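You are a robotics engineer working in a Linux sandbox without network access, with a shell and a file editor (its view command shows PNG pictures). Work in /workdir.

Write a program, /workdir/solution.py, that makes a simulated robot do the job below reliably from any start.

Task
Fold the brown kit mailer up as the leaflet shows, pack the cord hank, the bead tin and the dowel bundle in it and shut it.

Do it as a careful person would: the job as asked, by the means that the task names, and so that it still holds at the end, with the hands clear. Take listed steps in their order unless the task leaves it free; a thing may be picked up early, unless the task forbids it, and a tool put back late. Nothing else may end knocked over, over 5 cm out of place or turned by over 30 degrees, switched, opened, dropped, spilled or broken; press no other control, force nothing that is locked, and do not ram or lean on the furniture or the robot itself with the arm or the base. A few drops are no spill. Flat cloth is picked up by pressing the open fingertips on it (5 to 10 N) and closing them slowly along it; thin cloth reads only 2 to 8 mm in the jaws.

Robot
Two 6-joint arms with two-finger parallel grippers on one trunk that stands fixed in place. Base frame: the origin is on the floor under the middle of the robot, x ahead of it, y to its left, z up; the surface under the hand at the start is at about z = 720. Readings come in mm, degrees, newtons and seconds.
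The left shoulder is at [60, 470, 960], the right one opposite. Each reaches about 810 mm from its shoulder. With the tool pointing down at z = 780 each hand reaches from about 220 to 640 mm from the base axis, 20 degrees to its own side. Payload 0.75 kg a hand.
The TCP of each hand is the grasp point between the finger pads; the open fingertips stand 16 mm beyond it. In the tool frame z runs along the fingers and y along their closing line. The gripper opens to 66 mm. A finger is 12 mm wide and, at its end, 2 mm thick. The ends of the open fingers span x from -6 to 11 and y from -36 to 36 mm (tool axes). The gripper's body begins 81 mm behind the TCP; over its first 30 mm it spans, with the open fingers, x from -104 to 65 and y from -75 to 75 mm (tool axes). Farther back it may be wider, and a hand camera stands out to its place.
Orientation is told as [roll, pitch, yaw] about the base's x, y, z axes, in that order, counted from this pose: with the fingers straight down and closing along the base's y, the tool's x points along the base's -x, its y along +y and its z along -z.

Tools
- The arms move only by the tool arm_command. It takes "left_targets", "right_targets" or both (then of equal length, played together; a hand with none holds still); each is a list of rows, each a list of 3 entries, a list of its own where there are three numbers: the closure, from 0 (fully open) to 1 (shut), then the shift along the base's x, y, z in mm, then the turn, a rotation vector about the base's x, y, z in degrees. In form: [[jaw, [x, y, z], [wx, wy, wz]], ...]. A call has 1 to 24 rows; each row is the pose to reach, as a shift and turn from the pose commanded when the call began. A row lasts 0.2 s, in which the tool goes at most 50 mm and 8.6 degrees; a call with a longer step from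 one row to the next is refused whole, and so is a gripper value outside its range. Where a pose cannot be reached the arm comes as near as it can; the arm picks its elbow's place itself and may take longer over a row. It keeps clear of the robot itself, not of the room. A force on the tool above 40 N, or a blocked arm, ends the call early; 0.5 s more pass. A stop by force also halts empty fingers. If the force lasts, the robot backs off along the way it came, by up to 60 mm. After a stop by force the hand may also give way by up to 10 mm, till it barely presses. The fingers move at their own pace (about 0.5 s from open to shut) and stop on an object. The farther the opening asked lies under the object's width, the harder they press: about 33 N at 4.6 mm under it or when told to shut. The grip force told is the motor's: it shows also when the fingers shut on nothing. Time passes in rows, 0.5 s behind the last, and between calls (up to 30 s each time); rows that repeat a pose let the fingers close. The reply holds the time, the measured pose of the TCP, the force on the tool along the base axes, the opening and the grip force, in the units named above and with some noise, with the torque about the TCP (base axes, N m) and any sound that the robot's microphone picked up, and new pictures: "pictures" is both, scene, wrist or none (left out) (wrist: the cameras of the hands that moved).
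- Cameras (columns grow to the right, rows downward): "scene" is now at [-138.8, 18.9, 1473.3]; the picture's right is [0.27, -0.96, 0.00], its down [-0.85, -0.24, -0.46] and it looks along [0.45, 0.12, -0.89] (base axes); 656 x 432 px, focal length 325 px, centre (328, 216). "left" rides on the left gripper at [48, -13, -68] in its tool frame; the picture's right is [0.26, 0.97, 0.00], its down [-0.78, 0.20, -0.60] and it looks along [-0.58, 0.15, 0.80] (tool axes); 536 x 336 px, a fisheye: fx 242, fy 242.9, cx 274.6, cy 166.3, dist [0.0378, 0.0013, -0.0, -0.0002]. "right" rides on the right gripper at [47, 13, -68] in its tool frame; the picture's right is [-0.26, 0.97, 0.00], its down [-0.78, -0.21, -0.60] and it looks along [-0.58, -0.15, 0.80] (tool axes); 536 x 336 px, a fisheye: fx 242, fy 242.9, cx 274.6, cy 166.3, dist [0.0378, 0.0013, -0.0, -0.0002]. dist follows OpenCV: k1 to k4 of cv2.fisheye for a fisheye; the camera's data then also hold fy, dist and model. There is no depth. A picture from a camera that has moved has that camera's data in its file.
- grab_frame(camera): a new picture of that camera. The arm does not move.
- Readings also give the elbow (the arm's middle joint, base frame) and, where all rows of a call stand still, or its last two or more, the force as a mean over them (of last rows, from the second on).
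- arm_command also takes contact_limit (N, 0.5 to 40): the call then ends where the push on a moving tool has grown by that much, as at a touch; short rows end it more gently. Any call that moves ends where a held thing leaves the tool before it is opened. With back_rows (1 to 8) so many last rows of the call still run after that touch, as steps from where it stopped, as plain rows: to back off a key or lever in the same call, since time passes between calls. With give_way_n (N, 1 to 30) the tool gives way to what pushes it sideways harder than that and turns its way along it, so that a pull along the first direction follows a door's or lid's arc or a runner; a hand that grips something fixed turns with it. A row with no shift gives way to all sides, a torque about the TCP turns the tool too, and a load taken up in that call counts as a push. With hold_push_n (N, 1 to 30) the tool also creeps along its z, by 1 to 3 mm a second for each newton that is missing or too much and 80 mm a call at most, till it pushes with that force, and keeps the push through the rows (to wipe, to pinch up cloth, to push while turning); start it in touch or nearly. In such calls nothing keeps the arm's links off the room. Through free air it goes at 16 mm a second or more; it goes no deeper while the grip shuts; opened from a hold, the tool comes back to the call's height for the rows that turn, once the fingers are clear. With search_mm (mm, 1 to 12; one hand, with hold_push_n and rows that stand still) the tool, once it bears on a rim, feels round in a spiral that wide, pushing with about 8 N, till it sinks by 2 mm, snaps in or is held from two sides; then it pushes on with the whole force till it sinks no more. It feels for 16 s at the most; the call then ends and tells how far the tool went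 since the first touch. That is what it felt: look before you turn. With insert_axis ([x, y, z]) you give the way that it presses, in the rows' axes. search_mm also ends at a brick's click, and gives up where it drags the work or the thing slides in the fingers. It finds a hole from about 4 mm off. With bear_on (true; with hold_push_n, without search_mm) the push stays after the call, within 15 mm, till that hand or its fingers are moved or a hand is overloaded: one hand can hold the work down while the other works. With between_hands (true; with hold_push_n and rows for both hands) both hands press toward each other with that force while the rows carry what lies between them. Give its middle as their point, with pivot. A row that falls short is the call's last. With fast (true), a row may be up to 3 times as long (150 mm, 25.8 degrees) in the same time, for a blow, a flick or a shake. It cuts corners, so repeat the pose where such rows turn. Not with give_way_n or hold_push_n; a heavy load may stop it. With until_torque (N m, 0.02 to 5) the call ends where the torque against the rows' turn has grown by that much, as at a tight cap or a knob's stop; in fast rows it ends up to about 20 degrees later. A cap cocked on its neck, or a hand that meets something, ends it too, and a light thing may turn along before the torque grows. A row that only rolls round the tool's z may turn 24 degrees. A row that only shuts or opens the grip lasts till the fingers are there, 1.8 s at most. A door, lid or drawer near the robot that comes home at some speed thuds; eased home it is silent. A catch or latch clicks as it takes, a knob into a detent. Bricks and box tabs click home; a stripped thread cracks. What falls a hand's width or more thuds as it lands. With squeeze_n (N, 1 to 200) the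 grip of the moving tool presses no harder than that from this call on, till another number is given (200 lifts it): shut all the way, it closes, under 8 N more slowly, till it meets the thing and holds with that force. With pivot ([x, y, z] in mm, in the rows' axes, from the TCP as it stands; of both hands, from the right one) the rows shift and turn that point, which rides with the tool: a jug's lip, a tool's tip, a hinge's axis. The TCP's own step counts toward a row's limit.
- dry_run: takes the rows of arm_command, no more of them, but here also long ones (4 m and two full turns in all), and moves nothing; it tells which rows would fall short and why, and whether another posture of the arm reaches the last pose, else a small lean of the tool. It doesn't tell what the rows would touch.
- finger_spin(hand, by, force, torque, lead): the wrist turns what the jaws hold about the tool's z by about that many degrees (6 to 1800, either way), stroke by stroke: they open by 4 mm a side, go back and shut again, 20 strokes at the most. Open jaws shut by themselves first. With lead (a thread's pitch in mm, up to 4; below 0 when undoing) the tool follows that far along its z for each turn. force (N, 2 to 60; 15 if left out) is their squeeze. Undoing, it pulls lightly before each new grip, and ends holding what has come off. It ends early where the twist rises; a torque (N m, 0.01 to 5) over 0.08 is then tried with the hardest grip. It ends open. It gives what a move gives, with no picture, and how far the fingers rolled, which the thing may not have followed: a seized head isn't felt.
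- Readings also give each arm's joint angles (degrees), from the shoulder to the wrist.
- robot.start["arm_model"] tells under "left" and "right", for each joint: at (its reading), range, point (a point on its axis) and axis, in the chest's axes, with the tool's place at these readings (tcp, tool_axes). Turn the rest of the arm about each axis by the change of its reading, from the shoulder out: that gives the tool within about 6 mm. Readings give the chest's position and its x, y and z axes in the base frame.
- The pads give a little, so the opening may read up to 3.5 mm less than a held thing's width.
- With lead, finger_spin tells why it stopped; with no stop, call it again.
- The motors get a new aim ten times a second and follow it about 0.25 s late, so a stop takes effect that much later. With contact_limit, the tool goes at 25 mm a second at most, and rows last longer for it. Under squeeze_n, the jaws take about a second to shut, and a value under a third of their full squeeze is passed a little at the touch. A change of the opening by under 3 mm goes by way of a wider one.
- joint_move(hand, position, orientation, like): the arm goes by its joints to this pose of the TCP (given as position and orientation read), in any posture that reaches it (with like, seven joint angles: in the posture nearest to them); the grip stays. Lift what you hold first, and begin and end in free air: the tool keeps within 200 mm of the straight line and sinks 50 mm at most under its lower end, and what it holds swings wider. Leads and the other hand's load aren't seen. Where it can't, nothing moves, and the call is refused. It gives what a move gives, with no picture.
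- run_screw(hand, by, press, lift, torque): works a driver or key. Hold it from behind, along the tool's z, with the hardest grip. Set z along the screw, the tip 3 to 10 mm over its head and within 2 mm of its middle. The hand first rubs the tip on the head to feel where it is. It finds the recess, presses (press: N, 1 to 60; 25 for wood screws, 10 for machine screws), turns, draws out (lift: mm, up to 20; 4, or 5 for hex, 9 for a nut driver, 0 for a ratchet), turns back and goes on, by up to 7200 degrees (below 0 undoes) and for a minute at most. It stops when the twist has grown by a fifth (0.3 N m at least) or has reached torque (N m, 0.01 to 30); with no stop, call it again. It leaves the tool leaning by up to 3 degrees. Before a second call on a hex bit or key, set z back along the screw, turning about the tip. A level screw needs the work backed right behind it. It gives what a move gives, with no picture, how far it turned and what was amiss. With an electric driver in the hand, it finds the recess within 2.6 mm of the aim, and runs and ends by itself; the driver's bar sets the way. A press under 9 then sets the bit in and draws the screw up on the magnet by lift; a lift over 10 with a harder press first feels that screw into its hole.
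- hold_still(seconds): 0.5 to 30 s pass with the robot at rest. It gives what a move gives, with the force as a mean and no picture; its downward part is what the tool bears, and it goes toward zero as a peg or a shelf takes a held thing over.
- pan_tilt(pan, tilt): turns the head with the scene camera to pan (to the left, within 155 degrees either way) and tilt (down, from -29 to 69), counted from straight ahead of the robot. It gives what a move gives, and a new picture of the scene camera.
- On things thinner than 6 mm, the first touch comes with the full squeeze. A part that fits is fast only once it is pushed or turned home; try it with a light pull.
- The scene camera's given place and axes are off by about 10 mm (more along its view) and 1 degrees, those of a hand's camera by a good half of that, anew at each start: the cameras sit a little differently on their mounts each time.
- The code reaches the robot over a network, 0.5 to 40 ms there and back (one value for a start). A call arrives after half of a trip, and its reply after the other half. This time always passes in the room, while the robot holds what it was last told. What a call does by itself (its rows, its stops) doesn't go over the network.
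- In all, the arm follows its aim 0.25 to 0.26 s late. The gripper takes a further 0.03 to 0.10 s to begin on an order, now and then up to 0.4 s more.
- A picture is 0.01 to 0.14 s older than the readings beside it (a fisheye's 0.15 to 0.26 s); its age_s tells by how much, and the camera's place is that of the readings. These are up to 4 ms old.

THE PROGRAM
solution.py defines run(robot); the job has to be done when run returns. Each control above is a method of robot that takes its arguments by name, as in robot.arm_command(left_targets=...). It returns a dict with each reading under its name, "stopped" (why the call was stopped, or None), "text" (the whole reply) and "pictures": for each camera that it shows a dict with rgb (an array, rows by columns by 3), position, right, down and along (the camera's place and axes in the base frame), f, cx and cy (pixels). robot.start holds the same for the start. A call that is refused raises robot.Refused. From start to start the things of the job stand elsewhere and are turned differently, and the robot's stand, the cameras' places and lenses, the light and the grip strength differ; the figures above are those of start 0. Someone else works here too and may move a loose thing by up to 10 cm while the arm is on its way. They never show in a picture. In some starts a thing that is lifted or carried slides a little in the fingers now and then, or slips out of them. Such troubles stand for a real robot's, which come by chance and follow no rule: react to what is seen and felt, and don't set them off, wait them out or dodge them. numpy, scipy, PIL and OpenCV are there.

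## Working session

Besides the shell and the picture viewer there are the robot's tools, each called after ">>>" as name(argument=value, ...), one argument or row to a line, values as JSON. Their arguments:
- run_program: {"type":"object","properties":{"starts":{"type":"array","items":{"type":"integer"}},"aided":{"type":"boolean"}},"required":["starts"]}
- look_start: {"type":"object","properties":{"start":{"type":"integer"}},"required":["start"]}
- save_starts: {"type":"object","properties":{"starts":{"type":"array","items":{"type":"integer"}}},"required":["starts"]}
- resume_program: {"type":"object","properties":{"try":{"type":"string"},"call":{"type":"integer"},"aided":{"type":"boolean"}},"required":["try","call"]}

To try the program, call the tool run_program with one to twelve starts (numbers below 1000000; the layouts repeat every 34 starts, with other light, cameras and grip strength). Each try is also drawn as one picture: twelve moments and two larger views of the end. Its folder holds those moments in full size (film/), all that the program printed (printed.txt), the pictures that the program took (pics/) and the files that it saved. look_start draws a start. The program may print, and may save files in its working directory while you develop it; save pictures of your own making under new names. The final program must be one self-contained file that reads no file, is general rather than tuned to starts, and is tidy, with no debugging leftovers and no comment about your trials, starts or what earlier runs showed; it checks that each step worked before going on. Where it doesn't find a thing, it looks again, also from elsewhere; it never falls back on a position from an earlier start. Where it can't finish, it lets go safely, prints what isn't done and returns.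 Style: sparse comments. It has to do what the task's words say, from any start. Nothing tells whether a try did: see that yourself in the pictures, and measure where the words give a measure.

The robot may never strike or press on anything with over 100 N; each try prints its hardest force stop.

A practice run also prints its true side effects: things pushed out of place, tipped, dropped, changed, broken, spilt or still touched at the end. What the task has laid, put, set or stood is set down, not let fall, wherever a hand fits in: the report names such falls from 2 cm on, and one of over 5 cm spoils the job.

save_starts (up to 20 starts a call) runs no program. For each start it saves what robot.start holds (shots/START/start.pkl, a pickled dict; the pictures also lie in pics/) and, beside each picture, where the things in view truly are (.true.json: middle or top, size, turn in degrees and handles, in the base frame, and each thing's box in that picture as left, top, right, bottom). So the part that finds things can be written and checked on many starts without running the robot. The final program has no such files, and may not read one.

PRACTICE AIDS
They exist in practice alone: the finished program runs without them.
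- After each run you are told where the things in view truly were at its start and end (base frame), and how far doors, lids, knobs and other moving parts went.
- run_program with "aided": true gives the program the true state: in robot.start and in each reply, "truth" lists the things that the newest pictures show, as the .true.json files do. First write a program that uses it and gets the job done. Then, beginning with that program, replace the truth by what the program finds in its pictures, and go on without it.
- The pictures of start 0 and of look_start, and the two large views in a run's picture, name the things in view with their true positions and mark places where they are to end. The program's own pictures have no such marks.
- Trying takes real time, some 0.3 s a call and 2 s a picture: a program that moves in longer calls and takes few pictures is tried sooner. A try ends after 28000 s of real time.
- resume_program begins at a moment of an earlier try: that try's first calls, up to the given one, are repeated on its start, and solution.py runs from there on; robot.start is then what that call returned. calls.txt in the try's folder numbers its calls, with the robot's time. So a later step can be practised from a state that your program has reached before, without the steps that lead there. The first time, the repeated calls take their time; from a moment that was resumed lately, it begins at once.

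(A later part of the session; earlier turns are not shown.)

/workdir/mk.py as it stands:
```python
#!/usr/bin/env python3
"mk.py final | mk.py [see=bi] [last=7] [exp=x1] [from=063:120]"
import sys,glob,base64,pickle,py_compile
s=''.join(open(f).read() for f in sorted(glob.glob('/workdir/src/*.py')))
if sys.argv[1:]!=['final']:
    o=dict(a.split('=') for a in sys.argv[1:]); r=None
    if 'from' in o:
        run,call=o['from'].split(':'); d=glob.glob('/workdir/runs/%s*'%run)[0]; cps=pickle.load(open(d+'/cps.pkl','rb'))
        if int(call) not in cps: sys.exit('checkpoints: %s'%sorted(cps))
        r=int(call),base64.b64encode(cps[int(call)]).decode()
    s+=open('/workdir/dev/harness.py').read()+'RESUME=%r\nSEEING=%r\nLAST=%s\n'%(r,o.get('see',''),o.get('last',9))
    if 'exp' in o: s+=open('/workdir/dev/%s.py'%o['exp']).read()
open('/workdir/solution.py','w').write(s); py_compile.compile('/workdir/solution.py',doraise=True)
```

```bash
cd /workdir; ls; wc -l src/*.py dev/*.py mk.py; cat src/a_geom.py
```

```text
__pycache__
build.sh
dev
mk.py
old
pics
runs
shots
solution.py
src
start0
tmp
   256 src/a_geom.py
    85 src/b_view.py
   168 src/c_blank.py
    79 src/c_panels.py
   165 src/d_bench.py
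   337 src/e_fold.py
   139 src/f_pack.py
   125 src/g_job.py
    57 dev/base.py
    58 dev/dry.py
    24 dev/e1.py
    31 dev/e2.py
    40 dev/flatfit.py
    47 dev/hands.py
   121 dev/harness.py
    18 dev/lg.py
   171 dev/lib1.py
   101 dev/model.py
    10 dev/ps.py
    19 dev/x1.py
    20 dev/x10.py
    15 dev/x11.py
    19 dev/x12.py
    16 dev/x13.py
    16 dev/x14.py
    16 dev/x15.py
    22 dev/x16.py
    21 dev/x17.py
    25 dev/x18.py
    20 dev/x19.py
    21 dev/x2.py
     6 dev/x20.py
    10 dev/x21.py
    13 dev/x22.py
    18 dev/x23.py
    13 dev/x24.py
    17 dev/x25.py
    14 dev/x3.py
    20 dev/x4.py
    25 dev/x5.py
    16 dev/x6.py
    29 dev/x7.py
    25 dev/x8.py
    29 dev/x9.py
    13 mk.py
  2510 total
"""Folds a roll-end mailer, packs three things in it and shuts it. Lengths in mm, angles in degrees."""
import re
from collections import namedtuple

import cv2
import numpy as np
from scipy.optimize import least_squares
from scipy.spatial import cKDTree
from scipy.spatial.transform import Rotation

SIDE = {'left': 1, 'right': -1}
OTHER = {'left': 'right', 'right': 'left'}
DOWN = np.diag([-1., 1., -1.])
UP = np.array([0., 0., 1.])
TABLE = 720.
CARD = 2.8


class Trouble(Exception):
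    pass


# ---------------------------------------------------------------- geometry

def vec(*a):
    return np.array(a, float)


def unit(v):
    v = np.asarray(v, float)
    return v / np.linalg.norm(v, axis=-1, keepdims=True)


def turn(w):
    return cv2.Rodrigues(np.radians(np.asarray(w, float)))[0]


def turn_of(R):
    return Rotation.from_matrix(R).as_rotvec(degrees=True)


def rx(a):
    return turn([a, 0, 0])


def ry(a):
    return turn([0, a, 0])


def rz(a):
    return turn([0, 0, a])


def sin(a):
    return np.sin(np.radians(a))


def cos(a):
    return np.cos(np.radians(a))


def atan2(y, x):
    return np.degrees(np.arctan2(y, x))


def wrap(a, period=360):
    return (a + period / 2) % period - period / 2


# ---------------------------------------------------------------- arms

JOINT_LOW = vec(-175, -104, 2, -175, 8, -175)
JOINT_HIGH = vec(175, 70, 178, 175, 126, 175)
DEAD_BAND = vec(.16, .66, .37, .26, .19, .26)
SAG = vec(0, .85, .3, 0, 0, 0)
STIFFNESS = vec(1., 4.6, 4., .9, 3., .2)  # N m per degree
TIP = vec(3.5, 0, 15.6)

# A waypoint: the point between the fingertips, the tool's axes, the opening and a force to exert there.
Way = namedtuple('Way', 'p R jaw push', defaults=(None, np.zeros(3)))


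def shoulder(hand):
    return vec(60, 470 * SIDE[hand], 960)


def forward(hand, q):
    s = SIDE[hand]
    R = rz(-s * q[0]) @ ry(q[1])
    p = shoulder(hand) + R @ vec(60, 0, 300)
    R = R @ ry(q[2])
    p = p + 300 * R[:, 2]
    R = R @ rz(-s * q[3]) @ ry(q[4]) @ rz(-s * q[5])
    return p + 200 * R[:, 2], R


def inverse(hand, p, R):
    s = SIDE[hand]
    w = p - 200 * R[:, 2] - shoulder(hand)
    upper, flat, d = np.hypot(60, 300), np.hypot(w[0], w[1]), np.linalg.norm(w)
    heading, rise = atan2(w[1], w[0]), atan2(flat, w[2])
    q1 = rise - np.degrees(np.arccos(min(1, (upper ** 2 + d * d - 9e4) / (2 * upper * d)))) - 11.31
    fore = rise + np.degrees(np.arccos(min(1, (9e4 + d * d - upper ** 2) / (600 * d))))
    M = (rz(heading) @ ry(fore)).T @ R
    return vec(-s * heading, q1, fore - q1, -s * atan2(M[1, 2], M[0, 2]),
               np.degrees(np.arccos(np.clip(M[2, 2], -1, 1))), -s * atan2(M[2, 1], -M[2, 0]))


def read_pose(reply, hand):
    R = Rotation.from_euler('xyz', reply[hand + '_orientation'], degrees=True).as_matrix() @ DOWN
    return np.array(reply[hand + '_position'], float), R


def camera_pose(picture):
    axes = np.array([picture['right'], picture['down'], picture['along']], float).T
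    return np.array(picture['position'], float), Rotation.from_matrix(axes).as_matrix()


def subdivide(last, waypoints, step, swing):
    """Rows of waypoints, one for each hand, no longer than step and swing."""
    rows = []
    for points in waypoints:
        points = [b._replace(jaw=a.jaw) if b.jaw is None else b for a, b in zip(last, points)]
        legs = [(a, b, turn_of(b.R @ a.R.T)) for a, b in zip(last, points)]
        n = int(np.ceil(max(max(np.linalg.norm(b.p - a.p) / step, np.linalg.norm(w) / swing, 1) for a, b, w in legs) - 1e-3))
        rows += [[Way(a.p + (b.p - a.p) * f, turn(w * f) @ a.R, a.jaw + (b.jaw - a.jaw) * f, a.push + (b.push - a.push) * f)
                  for a, b, w in legs] for f in np.arange(1, n + 1) / n]
        last = points
    return rows


class Arm:
    """One arm in true coordinates: undoes the joints' offsets, sag and friction."""

    def __init__(self, name, reply):
        self.name, self.side = name, SIDE[name]
        self.offset, self.mount, self.bias, self.lead = np.zeros(6), np.zeros(6), np.zeros(6), np.zeros(6)
        self.take(reply)
        self.sent = forward(name, self.q - SAG)
        self.aim = self.q.copy()
        self.jaw, self.push = self.gap, np.zeros(3)
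        (p, R), (camera_p, camera_R) = read_pose(reply, name), camera_pose(reply['pictures'][name])
        self.seat = R.T @ (camera_p - p), R.T @ camera_R

    def take(self, reply):
        self.q = inverse(self.name, *read_pose(reply, self.name))
        self.gap = float(reply[self.name + '_finger_gap'])
        self.force = np.array(reply.get(self.name + '_mean force', reply[self.name + '_contact_force']), float)

    def pose(self, q=None):
        """The point between the fingertips and the tool's axes."""
        p, R = forward(self.name, (self.q if q is None else q) + self.offset)
        return p + R @ TIP, R

    def joints(self, tip, R):
        return inverse(self.name, tip - R @ TIP, R) - self.offset

    def margin(self, tip, R):
        q = self.joints(tip, R)
        return min((q - JOINT_LOW).min(), (JOINT_HIGH - q).min())

    def jacobian(self, q):
        tip = self.pose(q)[0]
        return np.array([self.pose(q + step)[0] - tip for step in np.eye(6) * .01]) * 100

    def command(self, q, push):
        self.lead = np.clip(self.lead + (q - self.aim) / .12, -1, 1)
        self.aim, self.push = q, push
        strain = np.degrees(self.jacobian(q) @ push / 1000) / STIFFNESS if push.any() else 0
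        return forward(self.name, q - SAG + self.bias + DEAD_BAND * self.lead + strain)

    def here(self):
        return Way(*self.pose(self.aim), self.jaw, self.push)

    def sweep(self, ways):
        """Joint by joint from pose to pose, so that the wrist unwinds the way that its range allows."""
        stops, path = [self.aim] + [self.joints(w.p, w.R) for w in ways], []
        for a, b, way in zip(stops, stops[1:], ways):
            n = int((np.abs(b - a) / (5, 5, 5, 7.5, 7.5, 7.5)).max()) + 1
            path += [Way(*self.pose(a + (b - a) * f), way.jaw) for f in np.arange(1, n + 1) / n]
        return path


class Hands:
    def __init__(self, robot):
        self.robot, self.reply, self.heard, self.carrying = robot, robot.start, '', None
        self.arms = {h: Arm(h, robot.start) for h in SIDE}

    def __getitem__(self, hand):
        return self.arms[hand]

    def take(self, reply):
        self.reply = reply
        self.heard += ' '.join(line for line in reply['text'].split('\n') if line.startswith('heard'))
        for arm in self.arms.values():
            arm.take(reply)
        return reply

    def move(self, paths, step=38., swing=7., rest=0, free=False, pictures='none', **options):
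        """paths: hand -> waypoints, as many for each hand. free: nothing is touched."""
        arms = [self[h] for h in paths]
        dense = subdivide([a.here() for a in arms], zip(*paths.values()), step, swing)
        dense += [dense[-1]] * rest
        for i, arm in enumerate(arms):
            if min(arm.margin(*points[i][:2]) for points in dense) < min(0, arm.margin(*arm.here()[:2]) - 1):
                raise Trouble("a place is out of the %s hand's reach" % arm.name)
            if free:
                arm.aim = arm.q.copy()
        rows = [[Way(*a.command(a.joints(w.p, w.R), w.push), w.jaw) for a, w in zip(arms, points)] for points in dense]
        self.send(arms, subdivide([Way(*a.sent, a.jaw) for a in arms], rows, 49.5, 8.5), pictures, options)
        for arm in arms if free else ():
            arm.bias += .7 * np.clip(arm.aim - arm.q, -1, 1) * (np.abs(arm.lead) > .9)

    def send(self, arms, rows, pictures, options):
        while rows:
            size = int(np.ceil(len(rows) / np.ceil(len(rows) / 24)))
            part = list(zip(*rows[:size]))
            targets = {a.name + '_targets': [[float(np.clip(1 - jaw / 66, 0, 1)), (p - a.sent[0]).tolist(),
                                              turn_of(R @ a.sent[1].T).tolist()] for p, R, jaw, _ in mine]
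                       for a, mine in zip(arms, part)}
            reply = self.take(self.robot.arm_command(**targets, pictures='none' if rows[size:] else pictures, **options))
            for arm, mine in zip(arms, part):
                arm.sent, arm.jaw = mine[-1][:2], mine[-1][2]
            stop = reply['stopped'] or ''
            if 'left the tool' in stop and not self.carrying:
                # A flap slid off the fingers. The stop has eased both hands, so both take up their aims again.
                idle = [a for a in self.arms.values() if a not in arms]
                rows = rows[int(re.search(r'row (\d+)', stop)[1]):] or rows[-1:]
                rows, arms = [row + [Way(*a.sent, a.jaw) for a in idle] for row in rows], arms + idle
                for arm in arms:
                    arm.sent = read_pose(reply, arm.name)
                rows = subdivide([Way(*a.sent, w.jaw) for a, w in zip(arms, rows[0])], rows, 49.5, 8.5)
            elif stop or 'out of reach' in reply['text']:
                for arm in self.arms.values() if stop else arms:
                    arm.sent, arm.aim = read_pose(reply, arm.name), arm.q.copy()
                    arm.bias, arm.lead, arm.push = np.zeros(6), np.zeros(6), np.zeros(3)
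                raise Trouble(stop or 'an arm fell short')
            else:
                rows = rows[size:]

    def go(self, hand, *waypoints, **options):
        self.move({hand: waypoints}, **options)

    def reach(self, hand, *waypoints):
        """Through free air, and on till the hand has come to rest on its aim."""
        self.go(hand, *waypoints, free=True)
        arm = self[hand]
        for _ in range(3):
            if np.linalg.norm(arm.pose()[0] - arm.pose(arm.aim)[0]) > .9:
                self.go(hand, arm.here(), free=True)

    def wait(self, seconds):
        self.take(self.robot.hold_still(seconds=seconds))

    def look(self, camera):
        return View(self.robot.grab_frame(camera=camera)['pictures'][camera], self.arms.get(camera))
```

```bash
cd /workdir; cat src/d_bench.py src/c_panels.py
```

```text
# ---------------------------------------------------------------- getting about

OUT = vec(0, 1, 0)
DECK = 150., 895.  # the robot's own deck: front edge and top


def attitude(side, lean=0., pitch=0., roll=0.):
    """Tool axes in the box frame. lean: fingers toward the box's middle; pitch: fingers toward the lid."""
    return rx(-side * lean) @ ry(-pitch) @ rz(-side * roll) @ DOWN


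def shifted(way, by, jaw=None):
    return Way(way.p + by, way.R, way.jaw if jaw is None else jaw)


class Bench:
    """The two hands, what is known of the mailer and the things, and ways to move among them."""

    def __init__(self, robot):
        self.robot, self.hands = robot, Hands(robot)
        self.box, self.angles, self.places = None, dict.fromkeys(PANELS, 0.), {}
        self.far, self.scene_pose = 600., None

    def pose(self, hand, at, lean=0., pitch=0., roll=0., jaw=0., push=(0, 0, 0), finger=None):
        """A waypoint from box coordinates whose y counts toward that hand's side.
        finger: a direction; the fingertip that lies that way goes to the place, not the point between them."""
        flip = vec(1, SIDE[hand], 1)
        at, R = flip * at, attitude(SIDE[hand], lean, pitch, roll)
        if finger is not None:
            at = at - R[:, 1] * np.sign(R[:, 1] @ (flip * finger)) * jaw / 2
        return Way(self.box(at), self.box.R @ R, jaw, self.box.R @ (flip * push))

    def tip(self, hand, finger=None):
        """Where the hand is, in the terms of pose."""
        arm, flip = self.hands[hand], vec(1, SIDE[hand], 1)
        p, R = arm.pose()
        if finger is not None:
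            p = p + R[:, 1] * np.sign(R[:, 1] @ self.box.R @ (flip * finger)) * arm.jaw / 2
        return self.box.local(p) * flip

    def station(self, hand):
        return self.pose(hand, (-75, 143, 177), 35, 0, 30, 66)

    def obstacles(self, hand, *others):
        ways = [self.hands[OTHER[hand]].here(), *others]
        return cKDTree(np.vstack([card_points(self.box, self.angles)] + [hand_points(w) for w in ways]))

    def room(self, ways, obstacles, floor=0., load=None):
        """How near the hand comes to the obstacles, the deck, the floor and what stands behind the work."""
        points = np.vstack([hand_points(w, load) for w in ways])
        x, z = points[:, 0], points[:, 2]
        deck = np.hypot(np.maximum(x - DECK[0], 0), np.maximum(z - DECK[1], 0)) - 12
        return min(obstacles.query(points, distance_upper_bound=30)[0].min(), deck.min(), 30,
                   z.min() - TABLE - floor, (self.far + 15 + .7 * (z - TABLE) - x).min())

    def route(self, hand, goal, others):
        arm = self.hands[hand]
        if arm.margin(goal.p, goal.R) < 0:
            raise Trouble("a place is out of the %s hand's reach" % hand)
        here, obstacles = arm.here(), self.obstacles(hand, *others)
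        load = SIZES.get(self.hands.carrying) if arm.jaw < 1 else None

        def room(ways):
            return self.room(ways, obstacles, 15, load)

        def raised(way, by):
            return shifted(way, by * unit(UP - way.R[:, 2]), way.jaw)

        aside = Way(*self.pose(hand, (-30, 250, 170), 15)[:2], goal.jaw)
        wanted, best = min(16, room([here]) - 1, room([goal]) - 1), (-np.inf, None)
        for vias in ([], [raised(here, 50)], [raised(goal, 50)], [raised(here, 70), raised(goal, 70)],
                     [raised(here, 50), aside._replace(R=here.R), aside._replace(R=goal.R), raised(goal, 50)],
                     [raised(here, 70), aside, raised(goal, 70)]):
            if all(arm.margin(w.p, w.R) > 1 for w in vias):
                path = arm.sweep(vias + [goal])
                best = max(best, (room(path), path), key=lambda option: option[0])
                if best[0] >= wanted:
                    break
        return best[1]

    def travel(self, goals, **options):
        paths = {h: self.route(h, w, [v for k, v in goals.items() if k != h]) for h, w in goals.items()}
        n = max(map(len, paths.values()))
        self.hands.move({h: p + p[-1:] * (n - len(p)) for h, p in paths.items()}, step=48, swing=8.4, free=True, **options)

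    def hold(self, hand, at, lean, pitch=0., roll=0., force=15., high=32., also=None):
        """Pins the card to the table with the shut fingertips. also: where the other hand goes meanwhile."""
        def over(z, push=0.):
            return self.pose(hand, (*at, z), lean, pitch, roll, push=(0, 0, -push))
        self.travel({hand: over(high), **({OTHER[hand]: also} if also else {})})
        self.hands.go(hand, over(10), free=True)
        self.hands.go(hand, over(3), over(3, force), step=4)

    def lift(self, hand, by, jaw=None):
        way = shifted(self.hands[hand].here(), 0)
        self.hands.go(hand, way, shifted(way, self.box.R @ (vec(1, SIDE[hand], 1) * by), jaw), step=20)

    def withdraw(self):
        """Lets go of everything and draws the hands back along their fingers."""
        self.hands.carrying = None
        for hand, arm in self.hands.arms.items():
            way = Way(*arm.pose(), min(66, arm.gap + 14) if arm.gap > 1.5 else 0)
            for back in (70 * unit(.4 * UP - way.R[:, 2]), 50 * UP, 20 * UP):
                try:
                    self.hands.go(hand, way, way, shifted(way, back), step=20, squeeze_n=33)
                    break
                except Trouble:
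                    way = Way(*arm.pose(), way.jaw)

    # ------------------------------------------------------------ looking

    def look_down(self):
        view = self.hands.look('scene')
        view.p, view.R = self.scene_pose
        return view

    def views(self, goals):
        self.travel(goals, rest=1, pictures='wrist')
        return [View(self.hands.reply['pictures'][h], self.hands[h]) for h in goals]

    def observe(self, *changed, hands=SIDE):
        """Finds the mailer anew, and the angles of the panels that may have changed."""
        views = self.views({h: self.station(h) for h in hands}) + [self.look_down()]
        self.box, self.angles = self.fit(views, changed)

    def find_blank(self):
        self.hands.move({h: [Way(vec(330, 330 * SIDE[h], 950), DOWN, 66)] for h in SIDE}, free=True)
        for pan, tilt in ((0, 58), (15, 64), (-15, 52), (0, 68)):
            view = View(self.hands.take(self.robot.pan_tilt(pan=pan, tilt=tilt))['pictures']['scene'])
            score, self.box, _ = search_blank(view, (330, 0), 280, np.arange(-60, 61, 3))
            if score > .4:
                return view
        raise Trouble('the flat mailer is not to be seen')

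    def calibrate(self):
        """The blank serves as the pattern for setting both arms and all cameras in one frame."""
        scene, views, matches = self.find_blank(), {h: [] for h in SIDE}, []
        for at, *angles in (((0, 130, 150), 30, -10, 0), ((-10, 125, 90), 50, 0, 0), ((40, 130, 120), 15, 0, 90),
                            ((100, 120, 130), 20, 10, 120), ((10, 170, 70), 25, 20, 70), ((-20, 110, 110), 10, -15, 30),
                            ((-30, 143, 177), 35, 0, 30)):
            goals = {}
            for h in SIDE:
                for out in range(0, 200, 15):
                    tip, R = self.pose(h, at, *angles)[:2]
                    tip = tip + out * unit(vec(-.3, SIDE[h], 0))
                    tip[0] += max(0, 215 - (tip - 150 * R[:, 2])[0])
                    if self.hands[h].margin(tip, R) > 6:
                        goals[h] = Way(tip, R, 66)
                        break
            for view in self.views(goals) if goals else ():
                views[view.arm.name].append(view)
                matches.append((view, match_blank(view, self.box)))
        matches = [m for m in matches if m[1]]
        if min(sum(view.arm.name == h for view, _ in matches) for h in SIDE) < 3:
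            raise Trouble("the hands' cameras do not make out the blank")
        seen = self.box
        self.box, misses = solve_calibration(self.hands, seen, matches, [match_fingers(views[h]) for h in SIDE])
        if np.sort(misses)[-2] > 4:
            raise Trouble('the pictures of the blank do not agree')
        back = self.box.R @ seen.R.T
        self.scene_pose = fit_camera(scene, self.box, (self.box.origin + back @ (scene.p - seen.origin), back @ scene.R), (5, 3, 3))[0]
        self.far = max(580, self.box(np.c_[OUTLINE, OUTLINE[:, 0] * 0])[:, 0].max())
        return [view.replaced() for h in SIDE for view in views[h]]


# ---------------------------------------------------------------- the hinged panels

def mirrored(half):
    return half + [(x, -y) for x, y in half[::-1]]


def panel_table():
    """name -> parent, a point of the crease, its axis and the outline, all as on the flat blank."""
    table = {
        'base': (None, (0, 0), (1, 0), mirrored([(-54, 93), (54, 93)])),
        'front': ('base', (-54, 0), (0, 1), mirrored([(-54, 90), (-111, 90)])),
        'back': ('base', (54, 0), (0, -1), mirrored([(54, 90), (112, 90)])),
        'lid': ('back', (112, 0), (0, -1), mirrored([(112, 82), (216.7, 82)])),
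        'tuck': ('lid', (216.7, 0), (0, -1), mirrored([(216.7, 79), (250, 79), (259, 76), (266, 69), (269, 58)]))}
    for hand, s in SIDE.items():
        for name, parent, y, outline in (
                ('front ear', 'front', 90, [(-57, 90), (-61, 139), (-93, 139), (-108, 114), (-109, 90)]),
                ('back ear', 'back', 90, [(57, 90), (61, 139), (93, 139), (108, 114), (109, 90)]),
                ('outer', 'base', 93.2, [(-55, 93.2), (-55, 151.2), (55, 151.2), (55, 93.2)]),
                ('top', hand + ' outer', 151.2, [(-51, 151.2), (-51, 158.1), (51, 158.1), (51, 151.2)]),
                ('inner', hand + ' top', 158.1, [(-51, 158.1), (-48, 213), (48, 213), (51, 158.1)]),
                ('wing', 'lid', 82, [(114, 82), (116, 94), (122, 105), (135, 116), (159, 132), (192, 132), (211, 82)])):
            table[hand + ' ' + name] = (parent, (0, s * y), (s, 0), [(x, s * y) for x, y in outline])
    return {name: (parent, vec(*at, CARD / 2), vec(*axis, 0), np.c_[outline, np.full(len(outline), CARD / 2)])
            for name, (parent, at, axis, outline) in table.items()}


PANELS = panel_table()


def folded(angles):
    """name -> shift and turn that take a panel from the flat blank to its place."""
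    places = {None: (np.zeros(3), np.eye(3))}
    for name, (parent, at, axis, _) in PANELS.items():
        p, R = places[parent]
        bend = turn(axis * angles.get(name, 0.))
        places[name] = p + R @ (at - bend @ at), R @ bend
    del places[None]
    return places


# ---------------------------------------------------------------- room for the hands

def block(low, high, spacing=9.):
    """Points that fill the space between two sections (z, x from, x to, y from, y to)."""
    points = []
    for z, x0, x1, y0, y1 in np.linspace(low, high, int(abs(high[0] - low[0]) / spacing) + 2):
        xs, ys = (np.linspace(a, b, int(abs(b - a) / spacing) + 2) for a, b in ((x0, x1), (y0, y1)))
        points += [(x, y, z) for x in xs for y in ys]
    return np.array(points)


SIZES = {'bead tin': (44, 44, 20), 'cord hank': (84, 41, 20), 'dowel bundle': (110, 25, 17)}
FINGER = [(15.6, -1.2, 8.3, -.4, 1.1), (-30, -17, 19, 3.6, 17.3), (-55, -24, 31, 4, 26), (-81, -24, 25, 4, 28)]
FINGER_POINTS = np.vstack([block(a, b) for a, b in zip(FINGER, FINGER[1:])])
BODY_POINTS = np.vstack([block((-81, -30, 22, -75, 75), (-111, -30, 22, -75, 75), 12),
                         block((-95, -104, 0, -26, 26), (-142, -104, 0, -26, 26), 12),
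                         block((-64, 40, 66, -30, 30), (-95, 20, 66, -30, 30), 12),
                         block((-111, -36, 36, -36, 36), (-235, -36, 36, -36, 36), 20)])


def hand_points(way, load=None):
    """load: the size of a thing between the fingers."""
    finger = FINGER_POINTS + (0, (load[1] if load else way.jaw) / 2, 0)
    points = [finger, finger * (1, -1, 1), BODY_POINTS]
    if load:
        section = -load[0] / 2, load[0] / 2, -load[1] / 2, load[1] / 2
        points.append(TIP + block((-16, *section), (5, *section)))
    return way.p + (np.vstack(points) - TIP) @ way.R.T


def card_points(box, angles):
    points = []
    for name, (p, R) in folded(angles).items():
        (x0, y0, z), (x1, y1, _) = PANELS[name][3].min(0), PANELS[name][3].max(0)
        points.append(p + np.unique(block((z, x0, x1, y0, y1), (z, x0, x1, y0, y1), 7), axis=0) @ R.T)
    return box(np.vstack(points))
```

```bash
cd /workdir; cat src/e_fold.py
```

```text
# ---------------------------------------------------------------- folding
# A crease keeps a little over half of the angle that it was bent to, so flaps are bent well past square.

class Folder(Bench):
    def drag(self, goal):
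        """Slides the mailer over the table with both hands pressed on it."""
        hands, start, spots = self.hands, self.box, {}
        choices = [(0, 150), (35, 125), (40, 75)] + ([(85, 112), (170, 100), (170, 55)] if self.angles['back'] < 10 else [])
        for h in SIDE:
            def ease(spot):
                ways = [Way(box(spot[0], spot[1] * SIDE[h], 3), box.R @ attitude(SIDE[h], 25), 0) for box in (start, goal)]
                return min(min(hands[h].margin(w.p, w.R), (w.p[0] - 245) / 2, 8) for w in ways) + spot[1] / 100
            spots[h] = max(choices, key=ease)

        def press(z, force=0., at=spots):
            return {h: [self.pose(h, (*at[h], z), 25, push=(0, 0, -force))] for h in SIDE}

        self.travel({h: ways[0] for h, ways in press(45).items()})
        hands.move(press(10), free=True)
        hands.move({h: press(3)[h] + press(3, 9)[h] for h in SIDE}, step=4)
        at, aim = {h: self.tip(h)[:2] for h in SIDE}, goal.values()
        marks = np.array([start.local(hands[h].pose()[0]) for h in SIDE])
        for _ in range(4):
            self.box = Frame(*aim)
            try:
                hands.move(press(3, 9, at), step=8, swing=3)
            finally:
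                now = np.array([hands[h].pose()[0] for h in SIDE])
                yaw = atan2(*(now[0] - now[1])[1::-1]) - atan2(*(marks[0] - marks[1])[1::-1])
                self.box = Frame(*(now.mean(0) - rz(yaw) @ marks.mean(0))[:2], yaw)
            miss = goal.values() - self.box.values()
            if np.abs(miss * (1, 1, 2)).max() < 3:
                break
            aim = aim + .8 * miss
        ends = {h: Way(*hands[h].pose(), 0) for h in SIDE}
        hands.move({h: [w._replace(push=-9 * UP), w, shifted(w, 30 * UP)] for h, w in ends.items()}, step=12)

    def pry_start(self, hand, x, rim):
        return self.pose(hand, (x, rim + 13, 42), 6, jaw=56, finger=OUT)

    def pry(self, hand, x, crease, length, top, force):
        """Catches the rim of a flap that lies flat and lifts it, pressing toward its crease."""
        def finger(r, z, push=(0, 0, 0)):
            return self.pose(hand, (x, crease + r, z), 6, jaw=56, push=push, finger=OUT)

        def where():
            return self.tip(hand, OUT)[1:] - (crease, 0)

        self.hands.reach(hand, self.pry_start(hand, x, crease + length), finger(length + 12, 7))
        ground = where()[1]
        for z in range(4, -15, -3):
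            self.hands.go(hand, finger(length + 12, z))
            was, ground = ground, where()[1]
            if was - ground < 1.2 and ground < 3:
                break
        self.hands.go(hand, finger(length, z + 1.5), finger(length - 10, z + 1.5), step=5)
        self.hands.go(hand, finger(where()[0], ground, -4 * UP - force * OUT))
        radius, ground = where()
        if abs(radius - length) > 7:
            raise Trouble("the %s hand missed a flap's rim" % hand)

        def arc(a, lift):
            out, up = OUT * cos(a) + UP * sin(a), UP * cos(a) - OUT * sin(a)
            return finger(radius * cos(a), ground + radius * sin(a), lift * up - force * out)

        angle, lift, first = 0., 2.5, [arc(0, 0)]
        for _ in range(12):
            by = min(18, top + 3 - angle)
            self.hands.go(hand, *first, *[arc(angle + by * f / 3, lift) for f in (1, 2, 3)], step=30)
            r, z = where() - (0, ground)
            if np.hypot(r, z) < radius - 5 - angle / 4:
                raise Trouble('a flap slid off the %s fingertip' % hand)
            angle, lift, first = atan2(z, r), np.clip(lift + .08 * (angle + by - atan2(z, r)) - .4, 0, 5), []
            if angle > top - 4:
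                break
        self.lift(hand, (0, 14, 8))

    def pinch(self, hand, panel, at, angles, toward, jaw=0., push=(0, 0, 0), back=0., way_up=-1):
        """The fingertips on either face of a panel, at a point of the flat blank, pointing nearest to toward."""
        flip = vec(1, SIDE[hand], 1)
        p, R = folded(angles)[panel]
        y, z = R[:, 2] * SIDE[hand] * way_up, flip * toward
        z = unit(z - (z @ y) * y)
        return Way(self.box(p + R @ (flip * (*at, CARD / 2)) - back * z), self.box.R @ np.c_[np.cross(y, z), y, z],
                   jaw, self.box.R @ (flip * push))

    def raise_back(self):
        hand, other, go = 'right', 'left', self.hands.go
        start = self.angles['back']

        def behind(b, y=None, gap=0.):
            normal = vec(sin(b), 0, -cos(b))
            at = vec(54 + 122 * cos(b), np.interp(b, (2, 20), (114, 88)) if y is None else y, 122 * sin(b))
            return self.pose(hand, at + (np.interp(b, (0, 30), (0, 3)) + gap) * normal, 45, 0,
                             atan2(sin(b), cos(b) * sin(45)) - 180, 60, finger=normal + 1e-3 * OUT)

        def beside(y, z):
            return self.pose(hand, (176, y, z), 45, 0, -180, 60, finger=OUT)

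        if start < 20:
            if self.angles['right wing'] < 10:
                self.hold(other, (165, 40), 35, force=13, also=self.pry_start(hand, 176, 132))
                self.pry(hand, 176, 82, 50, 42, 8)
                self.angles['right wing'] = 20
                self.lift(other, (0, 10, 30))
            self.hold(other, (-10, 50), 40, 10, -180, 17, also=beside(150, 45))
            self.hands.reach(hand, beside(145, 12), beside(142, 5))
            go(hand, beside(125, 4), beside(114, 4), step=5)
            go(hand, *map(behind, (6, 12, 20, 30, 45, 60, 75, 90)), step=15)
            self.hands.wait(2)
            go(hand, behind(70), behind(50), step=20)
            self.angles['back'] = start = 48
            self.lift(other, (0, 15, 28))
            self.hold(other, (-5, 155), 35, 0, -180, 20)
        else:
            self.hold(other, (-5, 155), 35, 0, -180, 20, also=behind(start, 190, 14))
            go(hand, behind(start, 88, 14), free=True)
        go(hand, *map(behind, (*np.arange(start + 15, 150, 15), 156)), step=15)
        self.hands.wait(8)
        go(hand, *map(behind, (140, 125, 110, 95, 82)), behind(82, gap=6), step=25)
        self.angles['back'] = 85
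        go(hand, behind(82, 170, 6))
        self.lift(other, (0, 20, 30))

    def raise_front(self):
        hand, other, go = 'right', 'left', self.hands.go
        ear, start = hand + ' front ear', self.angles['front']

        def pinched(b, jaw=0., back=0., force=0., bend=None):
            angles = {'front': b, ear: np.interp(b, (10, 80), (42, 25)) if bend is None else bend}
            return self.pinch(hand, ear, (-88, 112), angles, (0, -.65, -.75), jaw, force * vec(sin(b), 0, cos(b)), back)

        def beside(y, z):
            return self.pose(hand, (-88, y, z), 48, 0, 0, 30, finger=OUT)

        def pushed(b, force=4., gap=3.):
            at = vec(-54 - 46 * cos(b) - gap * sin(b), -40, CARD / 2 + 46 * sin(b) - gap * cos(b))
            return self.pose(hand, at, 22, np.interp(b, (70, 130), (4, 14)), -90, push=force * vec(sin(b), 0, cos(b)))

        if start < 25:
            flat = self.angles[ear] < 10
            self.hold(other, (-22, 20), 40, 5, -180, also=self.pry_start(hand, -77, 139) if flat else beside(160, 45))
            if flat:
                self.pry(hand, -77, 90, 49, 45, 6)
            self.hands.reach(hand, beside(155, 35), beside(152, 10), beside(146, 4))
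            go(hand, beside(118, 4), pinched(0, 30), pinched(0), step=8, rest=3, squeeze_n=15)
            if self.hands[hand].gap < 1:
                raise Trouble('the fingers missed the front ear')
            go(hand, *[pinched(b, force=4 * min(1, b / 15)) for b in (8, 15, 22, 35, 50, 65, 80)], step=10)
            self.hands.wait(3)
            go(hand, pinched(60), pinched(45, bend=20), pinched(45, 30, bend=20), pinched(45, 30, 45, bend=20), step=20)
            self.angles.update({'front': 38, ear: 20})
            start = 38
            self.lift(other, (0, 15, 28))
        entry = pushed(start, 0, 16 + 6 * cos(start))
        entry = shifted(entry, max(0, TABLE + 10 - entry.p[2]) * UP - 8 * self.box.R[:, 0])
        self.hold(other, (12, 120), 40, 5, -180, 18, also=shifted(entry, 50 * UP))
        self.hands.reach(hand, entry)
        go(hand, *map(pushed, (*np.arange(start + 12, 150, 15), 158)), step=12)
        self.hands.wait(8)
        go(hand, *[pushed(b, 0) for b in (135, 120, 105, 90, 75)], step=25)
        self.angles['front'] = 87
        self.lift(hand, (-5, 0, 45))
        self.lift(other, (0, 20, 30))

    def turn_ears(self, hand, walls):
        other = OTHER[hand]
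        for wall in walls:
            s, pitch = (1, 15) if wall == 'back' else (-1, 0)

            def pushed(e, force=1.5):
                at = s * (54 - 35 * sin(e) + 3 * cos(e)), 90 + 35 * cos(e) + 3 * sin(e), 25
                return self.pose(hand, at, 50, pitch, -180, push=force * vec(-s * cos(e), -sin(e), 0))

            def beside(x, y, z):
                return self.pose(hand, (s * x, y, z), 50, pitch, -180)

            if wall == walls[0]:
                self.hold(other, (0, 165), 35, 0, -180, 17, also=beside(80, 175, 45))
            self.hands.reach(hand, beside(80, 175, 45), beside(80, 125, 27))
            self.hands.go(hand, *map(pushed, (0, 18, 36, 54, 72, 90, 110, 128, 143)), step=15)
            self.hands.wait(3)
            self.hands.go(hand, *[pushed(e, 0) for e in (120, 95, 70)], beside(15, 170, 45), step=25)
            self.angles['%s %s ear' % (hand, wall)] = 84
        self.lift(other, (0, 20, 30))

    def roll_side(self, hand):
        """Bends the two creases at the wall's top, rolls the inner wall over the ears and draws its tabs home."""
        other, go = OTHER[hand], self.hands.go
        names = [hand + ' ' + part for part in ('outer', 'top', 'inner')]
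        outer, top, inner = (self.angles[name] for name in names)

        def under(b):
            return self.pose(hand, (0, 93.2 + 75 * cos(b), CARD / 2 + 75 * sin(b)), np.interp(b, (10, 25, 85), (43, 49, 62)),
                             push=2 * vec(0, -sin(b), cos(b)))

        def ridge(y, z, inward=0., down=0.):
            return self.pose(hand, (0, y, z), 62, push=(0, -inward, -down))

        def astride(y, z, jaw, lean, pitch, inward=0., down=0.):
            return self.pose(hand, (-4, y, z), lean, pitch, 0, jaw, (0, -inward, -down), OUT)

        def upright(b):
            return astride(93.2 + 46 * cos(b) + 1.4 * sin(b), 1.4 + 46 * sin(b), 60, 45, 0, 2.5 * sin(b), -2.5 * cos(b))

        def gripped(z, jaw=0., down=0.):
            return self.pose(hand, (-4, 90.3, z), 2, 22, 0, jaw, (0, 0, -down))

        flat, creased = outer < 15 and top + inner < 15, outer > 30 and top > 33
        self.hold(other, (0, 36), 15, 10, 180, 17, 90,
                  astride(175, 55, 60, 45, 0) if creased else self.pry_start(hand, 0, 213) if flat else
                  self.pose(hand, (0, 235, 50), 30))
        if flat:
            self.pry(hand, 0, 155, 58, 66, 8)
        if not creased:
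            self.hands.reach(hand, self.pose(hand, (0, 235, 50), 30), self.pose(hand, (0, 215, 9), 36))
            go(hand, self.pose(hand, (0, 172, 6), 39), *map(under, (10, 25, 40, 55, 70, 85, 97)), step=12)
            for force in (3, 4, 5):
                if self.tip(hand)[1] > 85:
                    go(hand, ridge(83, 75, force), step=3)
            for way in ((82, 68, 3, 3), (81, 63, 3, 10), (80, 59, 3, 18), (80, 58, 3, 21)):
                go(hand, ridge(*way), step=3)
            self.hands.wait(2)
            go(hand, ridge(82, 60, 1, 2), ridge(84, 68), ridge(110, 78), ridge(150, 85), step=20)
            self.angles.update(zip(names, (47, 48, 34)))
        go(hand, astride(165, 50, 60, 45, 0), astride(142, 34, 60, 45, 0), free=True)
        go(hand, *map(upright, (50, 65, 80, 89)), step=10)
        go(hand, astride(96, 47, 46, 22, 0, 2), astride(96, 40, 40, 15, 14, 2), astride(96, 32, 36, 13, 22, 2, 1),
           astride(96, 34, 22, 7, 22, 1.5), astride(95, 42, 12, 3, 22, 1), step=8, swing=5, squeeze_n=35)
        go(hand, gripped(45, 10), gripped(45), rest=3)
        if not 5 < self.hands[hand].gap < 13:
            raise Trouble('the %s inner wall did not roll over' % hand)
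        self.hands.heard = ''
        go(hand, gripped(43, 0, 8), gripped(38, 0, 14), gripped(30, 0, 18), step=3)
        for z in (22, 15):
            if 'click' not in self.hands.heard:
                go(hand, gripped(z, 0, 18), step=3)
        self.angles.update(zip(names, (90, 85, 95)))
        way = Way(*self.hands[hand].pose(), 0)
        go(hand, way, way._replace(jaw=26), rest=1)
        go(hand, gripped(85, 26))
        self.seat_side(hand)
        self.lift(other, (0, 10, 85))

    def seat_side(self, hand):
        def above(z, down=0.):
            return self.pose(hand, (0, 87, z), 8, 22, push=(0, 0, -down))
        self.hands.reach(hand, above(85), above(70))
        self.hands.go(hand, above(63, 8), above(63, 15), above(63, 20), step=3, rest=4)
        self.hands.go(hand, above(62), above(90))

    def grip_front(self, hand):
        """Steadies the box by its front wall, and looks where that has put it."""
        def astride(y, z, jaw, down=0.):
            return self.pose(hand, (-54 - z * cos(self.angles['front']), y, z), 28, 4, -90, jaw, (0, 0, -down))
        self.travel({hand: astride(10, 100, 30)})
        self.hands.reach(hand, astride(-10, 72, 30))
        self.hands.reach(hand, astride(-25, 39, 30))
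        self.hands.go(hand, astride(-25, 39, 0), rest=3, squeeze_n=33)
        if not 1 < self.hands[hand].gap < 7:
            raise Trouble('the fingers missed the front wall')
        self.hands.go(hand, astride(-25, 39, 0, 15))
        self.observe(hands=[OTHER[hand]])

    def leave_front(self, hand):
        way = shifted(self.hands[hand].here(), 0)
        self.hands.go(hand, way, way._replace(jaw=26), rest=2)
        self.hands.go(hand, shifted(way, -65 * way.R[:, 2], 26))

    def fold_tuck(self, hand):
        def pinched(t, jaw=0., back=0.):
            angles = dict(self.angles, tuck=t)
            toward = -cos(21) * OUT - sin(21) * folded(angles)['tuck'][1][:, 0]
            return self.pinch(hand, 'tuck', (247, 62), angles, toward, jaw, back=back, way_up=1)

        start = self.angles['tuck']
        self.travel({hand: pinched(start, 44, 90)})
        self.hands.reach(hand, pinched(start, 44, 30))
        self.hands.reach(hand, pinched(start, 44))
        self.hands.go(hand, pinched(start), rest=3, squeeze_n=33)
        if not 1 < self.hands[hand].gap < 7:
            raise Trouble('the fingers missed the tuck flap')
        self.hands.go(hand, *map(pinched, (*np.arange(start + 15, 130, 15), 138)))
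        self.hands.wait(2)
        self.hands.go(hand, *map(pinched, (120, 105, 90, 78)), pinched(78, 30), rest=2)
        self.hands.go(hand, pinched(78, 30, 70))
        self.angles['tuck'] = 74

    def fold_wing(self, hand, top):
        name, flip = hand + ' wing', vec(1, SIDE[hand], 1)

        def pushed(e, force=2., reach=39., gap=2.):
            p, R = folded(dict(self.angles, **{name: e}))[name]
            at = flip * (p + R @ (flip * (164, 82 + reach, -gap)))
            at[0] -= force * cos(e) * (11 if e < 90 else 3)
            return self.pose(hand, at, 65, 0, 180, push=force * R[:, 2] * flip)

        start = self.angles[name] * (self.angles[name] > 45)
        self.travel({hand: pushed(0, 0, 120, 25) if not start else pushed(start, 0, 39, 70)})
        self.hands.reach(hand, pushed(start, 0, 39, 22))
        self.hands.go(hand, *[pushed(e) for e in (0, 20, 45, 65, 90, 110, 125, 138, top) if e >= start], step=15)
        self.hands.wait(3)
        self.hands.go(hand, *[pushed(e, 0) for e in (125, 100, 75)], pushed(75, 0, 38, 60), step=25)
        self.angles[name] = 93

    def shut(self, hand):
        """Takes lid and tuck flap between the fingers like a roof, steers the flap behind the front wall, presses."""
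        flip, go = vec(1, SIDE[hand], 1), self.hands.go

        def roof(slope, tuck, back=90., wider=0.):
            half = (180 - tuck) / 2
            ridge = vec(54 + 58 * cos(back) - 104.7 * cos(slope), 55, CARD / 2 + 58 * sin(back) + 104.7 * sin(slope))
            middle = vec(cos(slope + half), 0, -sin(slope + half))
            y, z = -SIDE[hand] * vec(sin(slope + half), 0, cos(slope + half)), flip * (cos(60) * middle - sin(60) * OUT)
            return Way(self.box(flip * (ridge + 30 * cos(half) * middle)), self.box.R @ np.c_[np.cross(y, z), y, z],
                       60 * sin(half) + 3.5 + wider)

        def pressed(slope, roll, jaw, force=0.):
            R = roof(55 - roll, 110).R
            p = self.box(flip * (54 - 74 * cos(slope) + 1.4 * sin(slope), 55, 60 + 74 * sin(slope) + 1.4 * cos(slope)))
            return Way(p - R[:, 1] * np.sign(R[:, 1] @ self.box.R[:, 0]) * jaw / 2, R, jaw, -force * UP)

        slope = 180 - self.angles['back'] - self.angles['lid']
        way = roof(slope, min(75, self.angles['tuck']), self.angles['back'], 14)
        self.travel({hand: shifted(way, -90 * way.R[:, 2])})
        self.hands.reach(hand, shifted(way, -35 * way.R[:, 2]))
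        go(hand, way)
        for to, tuck in ((slope - 7, 105), (70, 108), (55, 108), (42, 110), (32, 110), (20, 110)):
            if to < slope:
                go(hand, roof(to, tuck), step=10)
        go(hand, pressed(19, 25, 50, 1), pressed(16, 10, 64, 2), step=8)
        go(hand, pressed(8, 0, 64, 3), pressed(0, 0, 64, 5), step=8)
        go(hand, pressed(0, 0, 64, 12), rest=8)
        self.angles.update(lid=90, tuck=89, back=90)
        go(hand, pressed(0, 0, 64), pressed(25, 0, 64), step=10)
```

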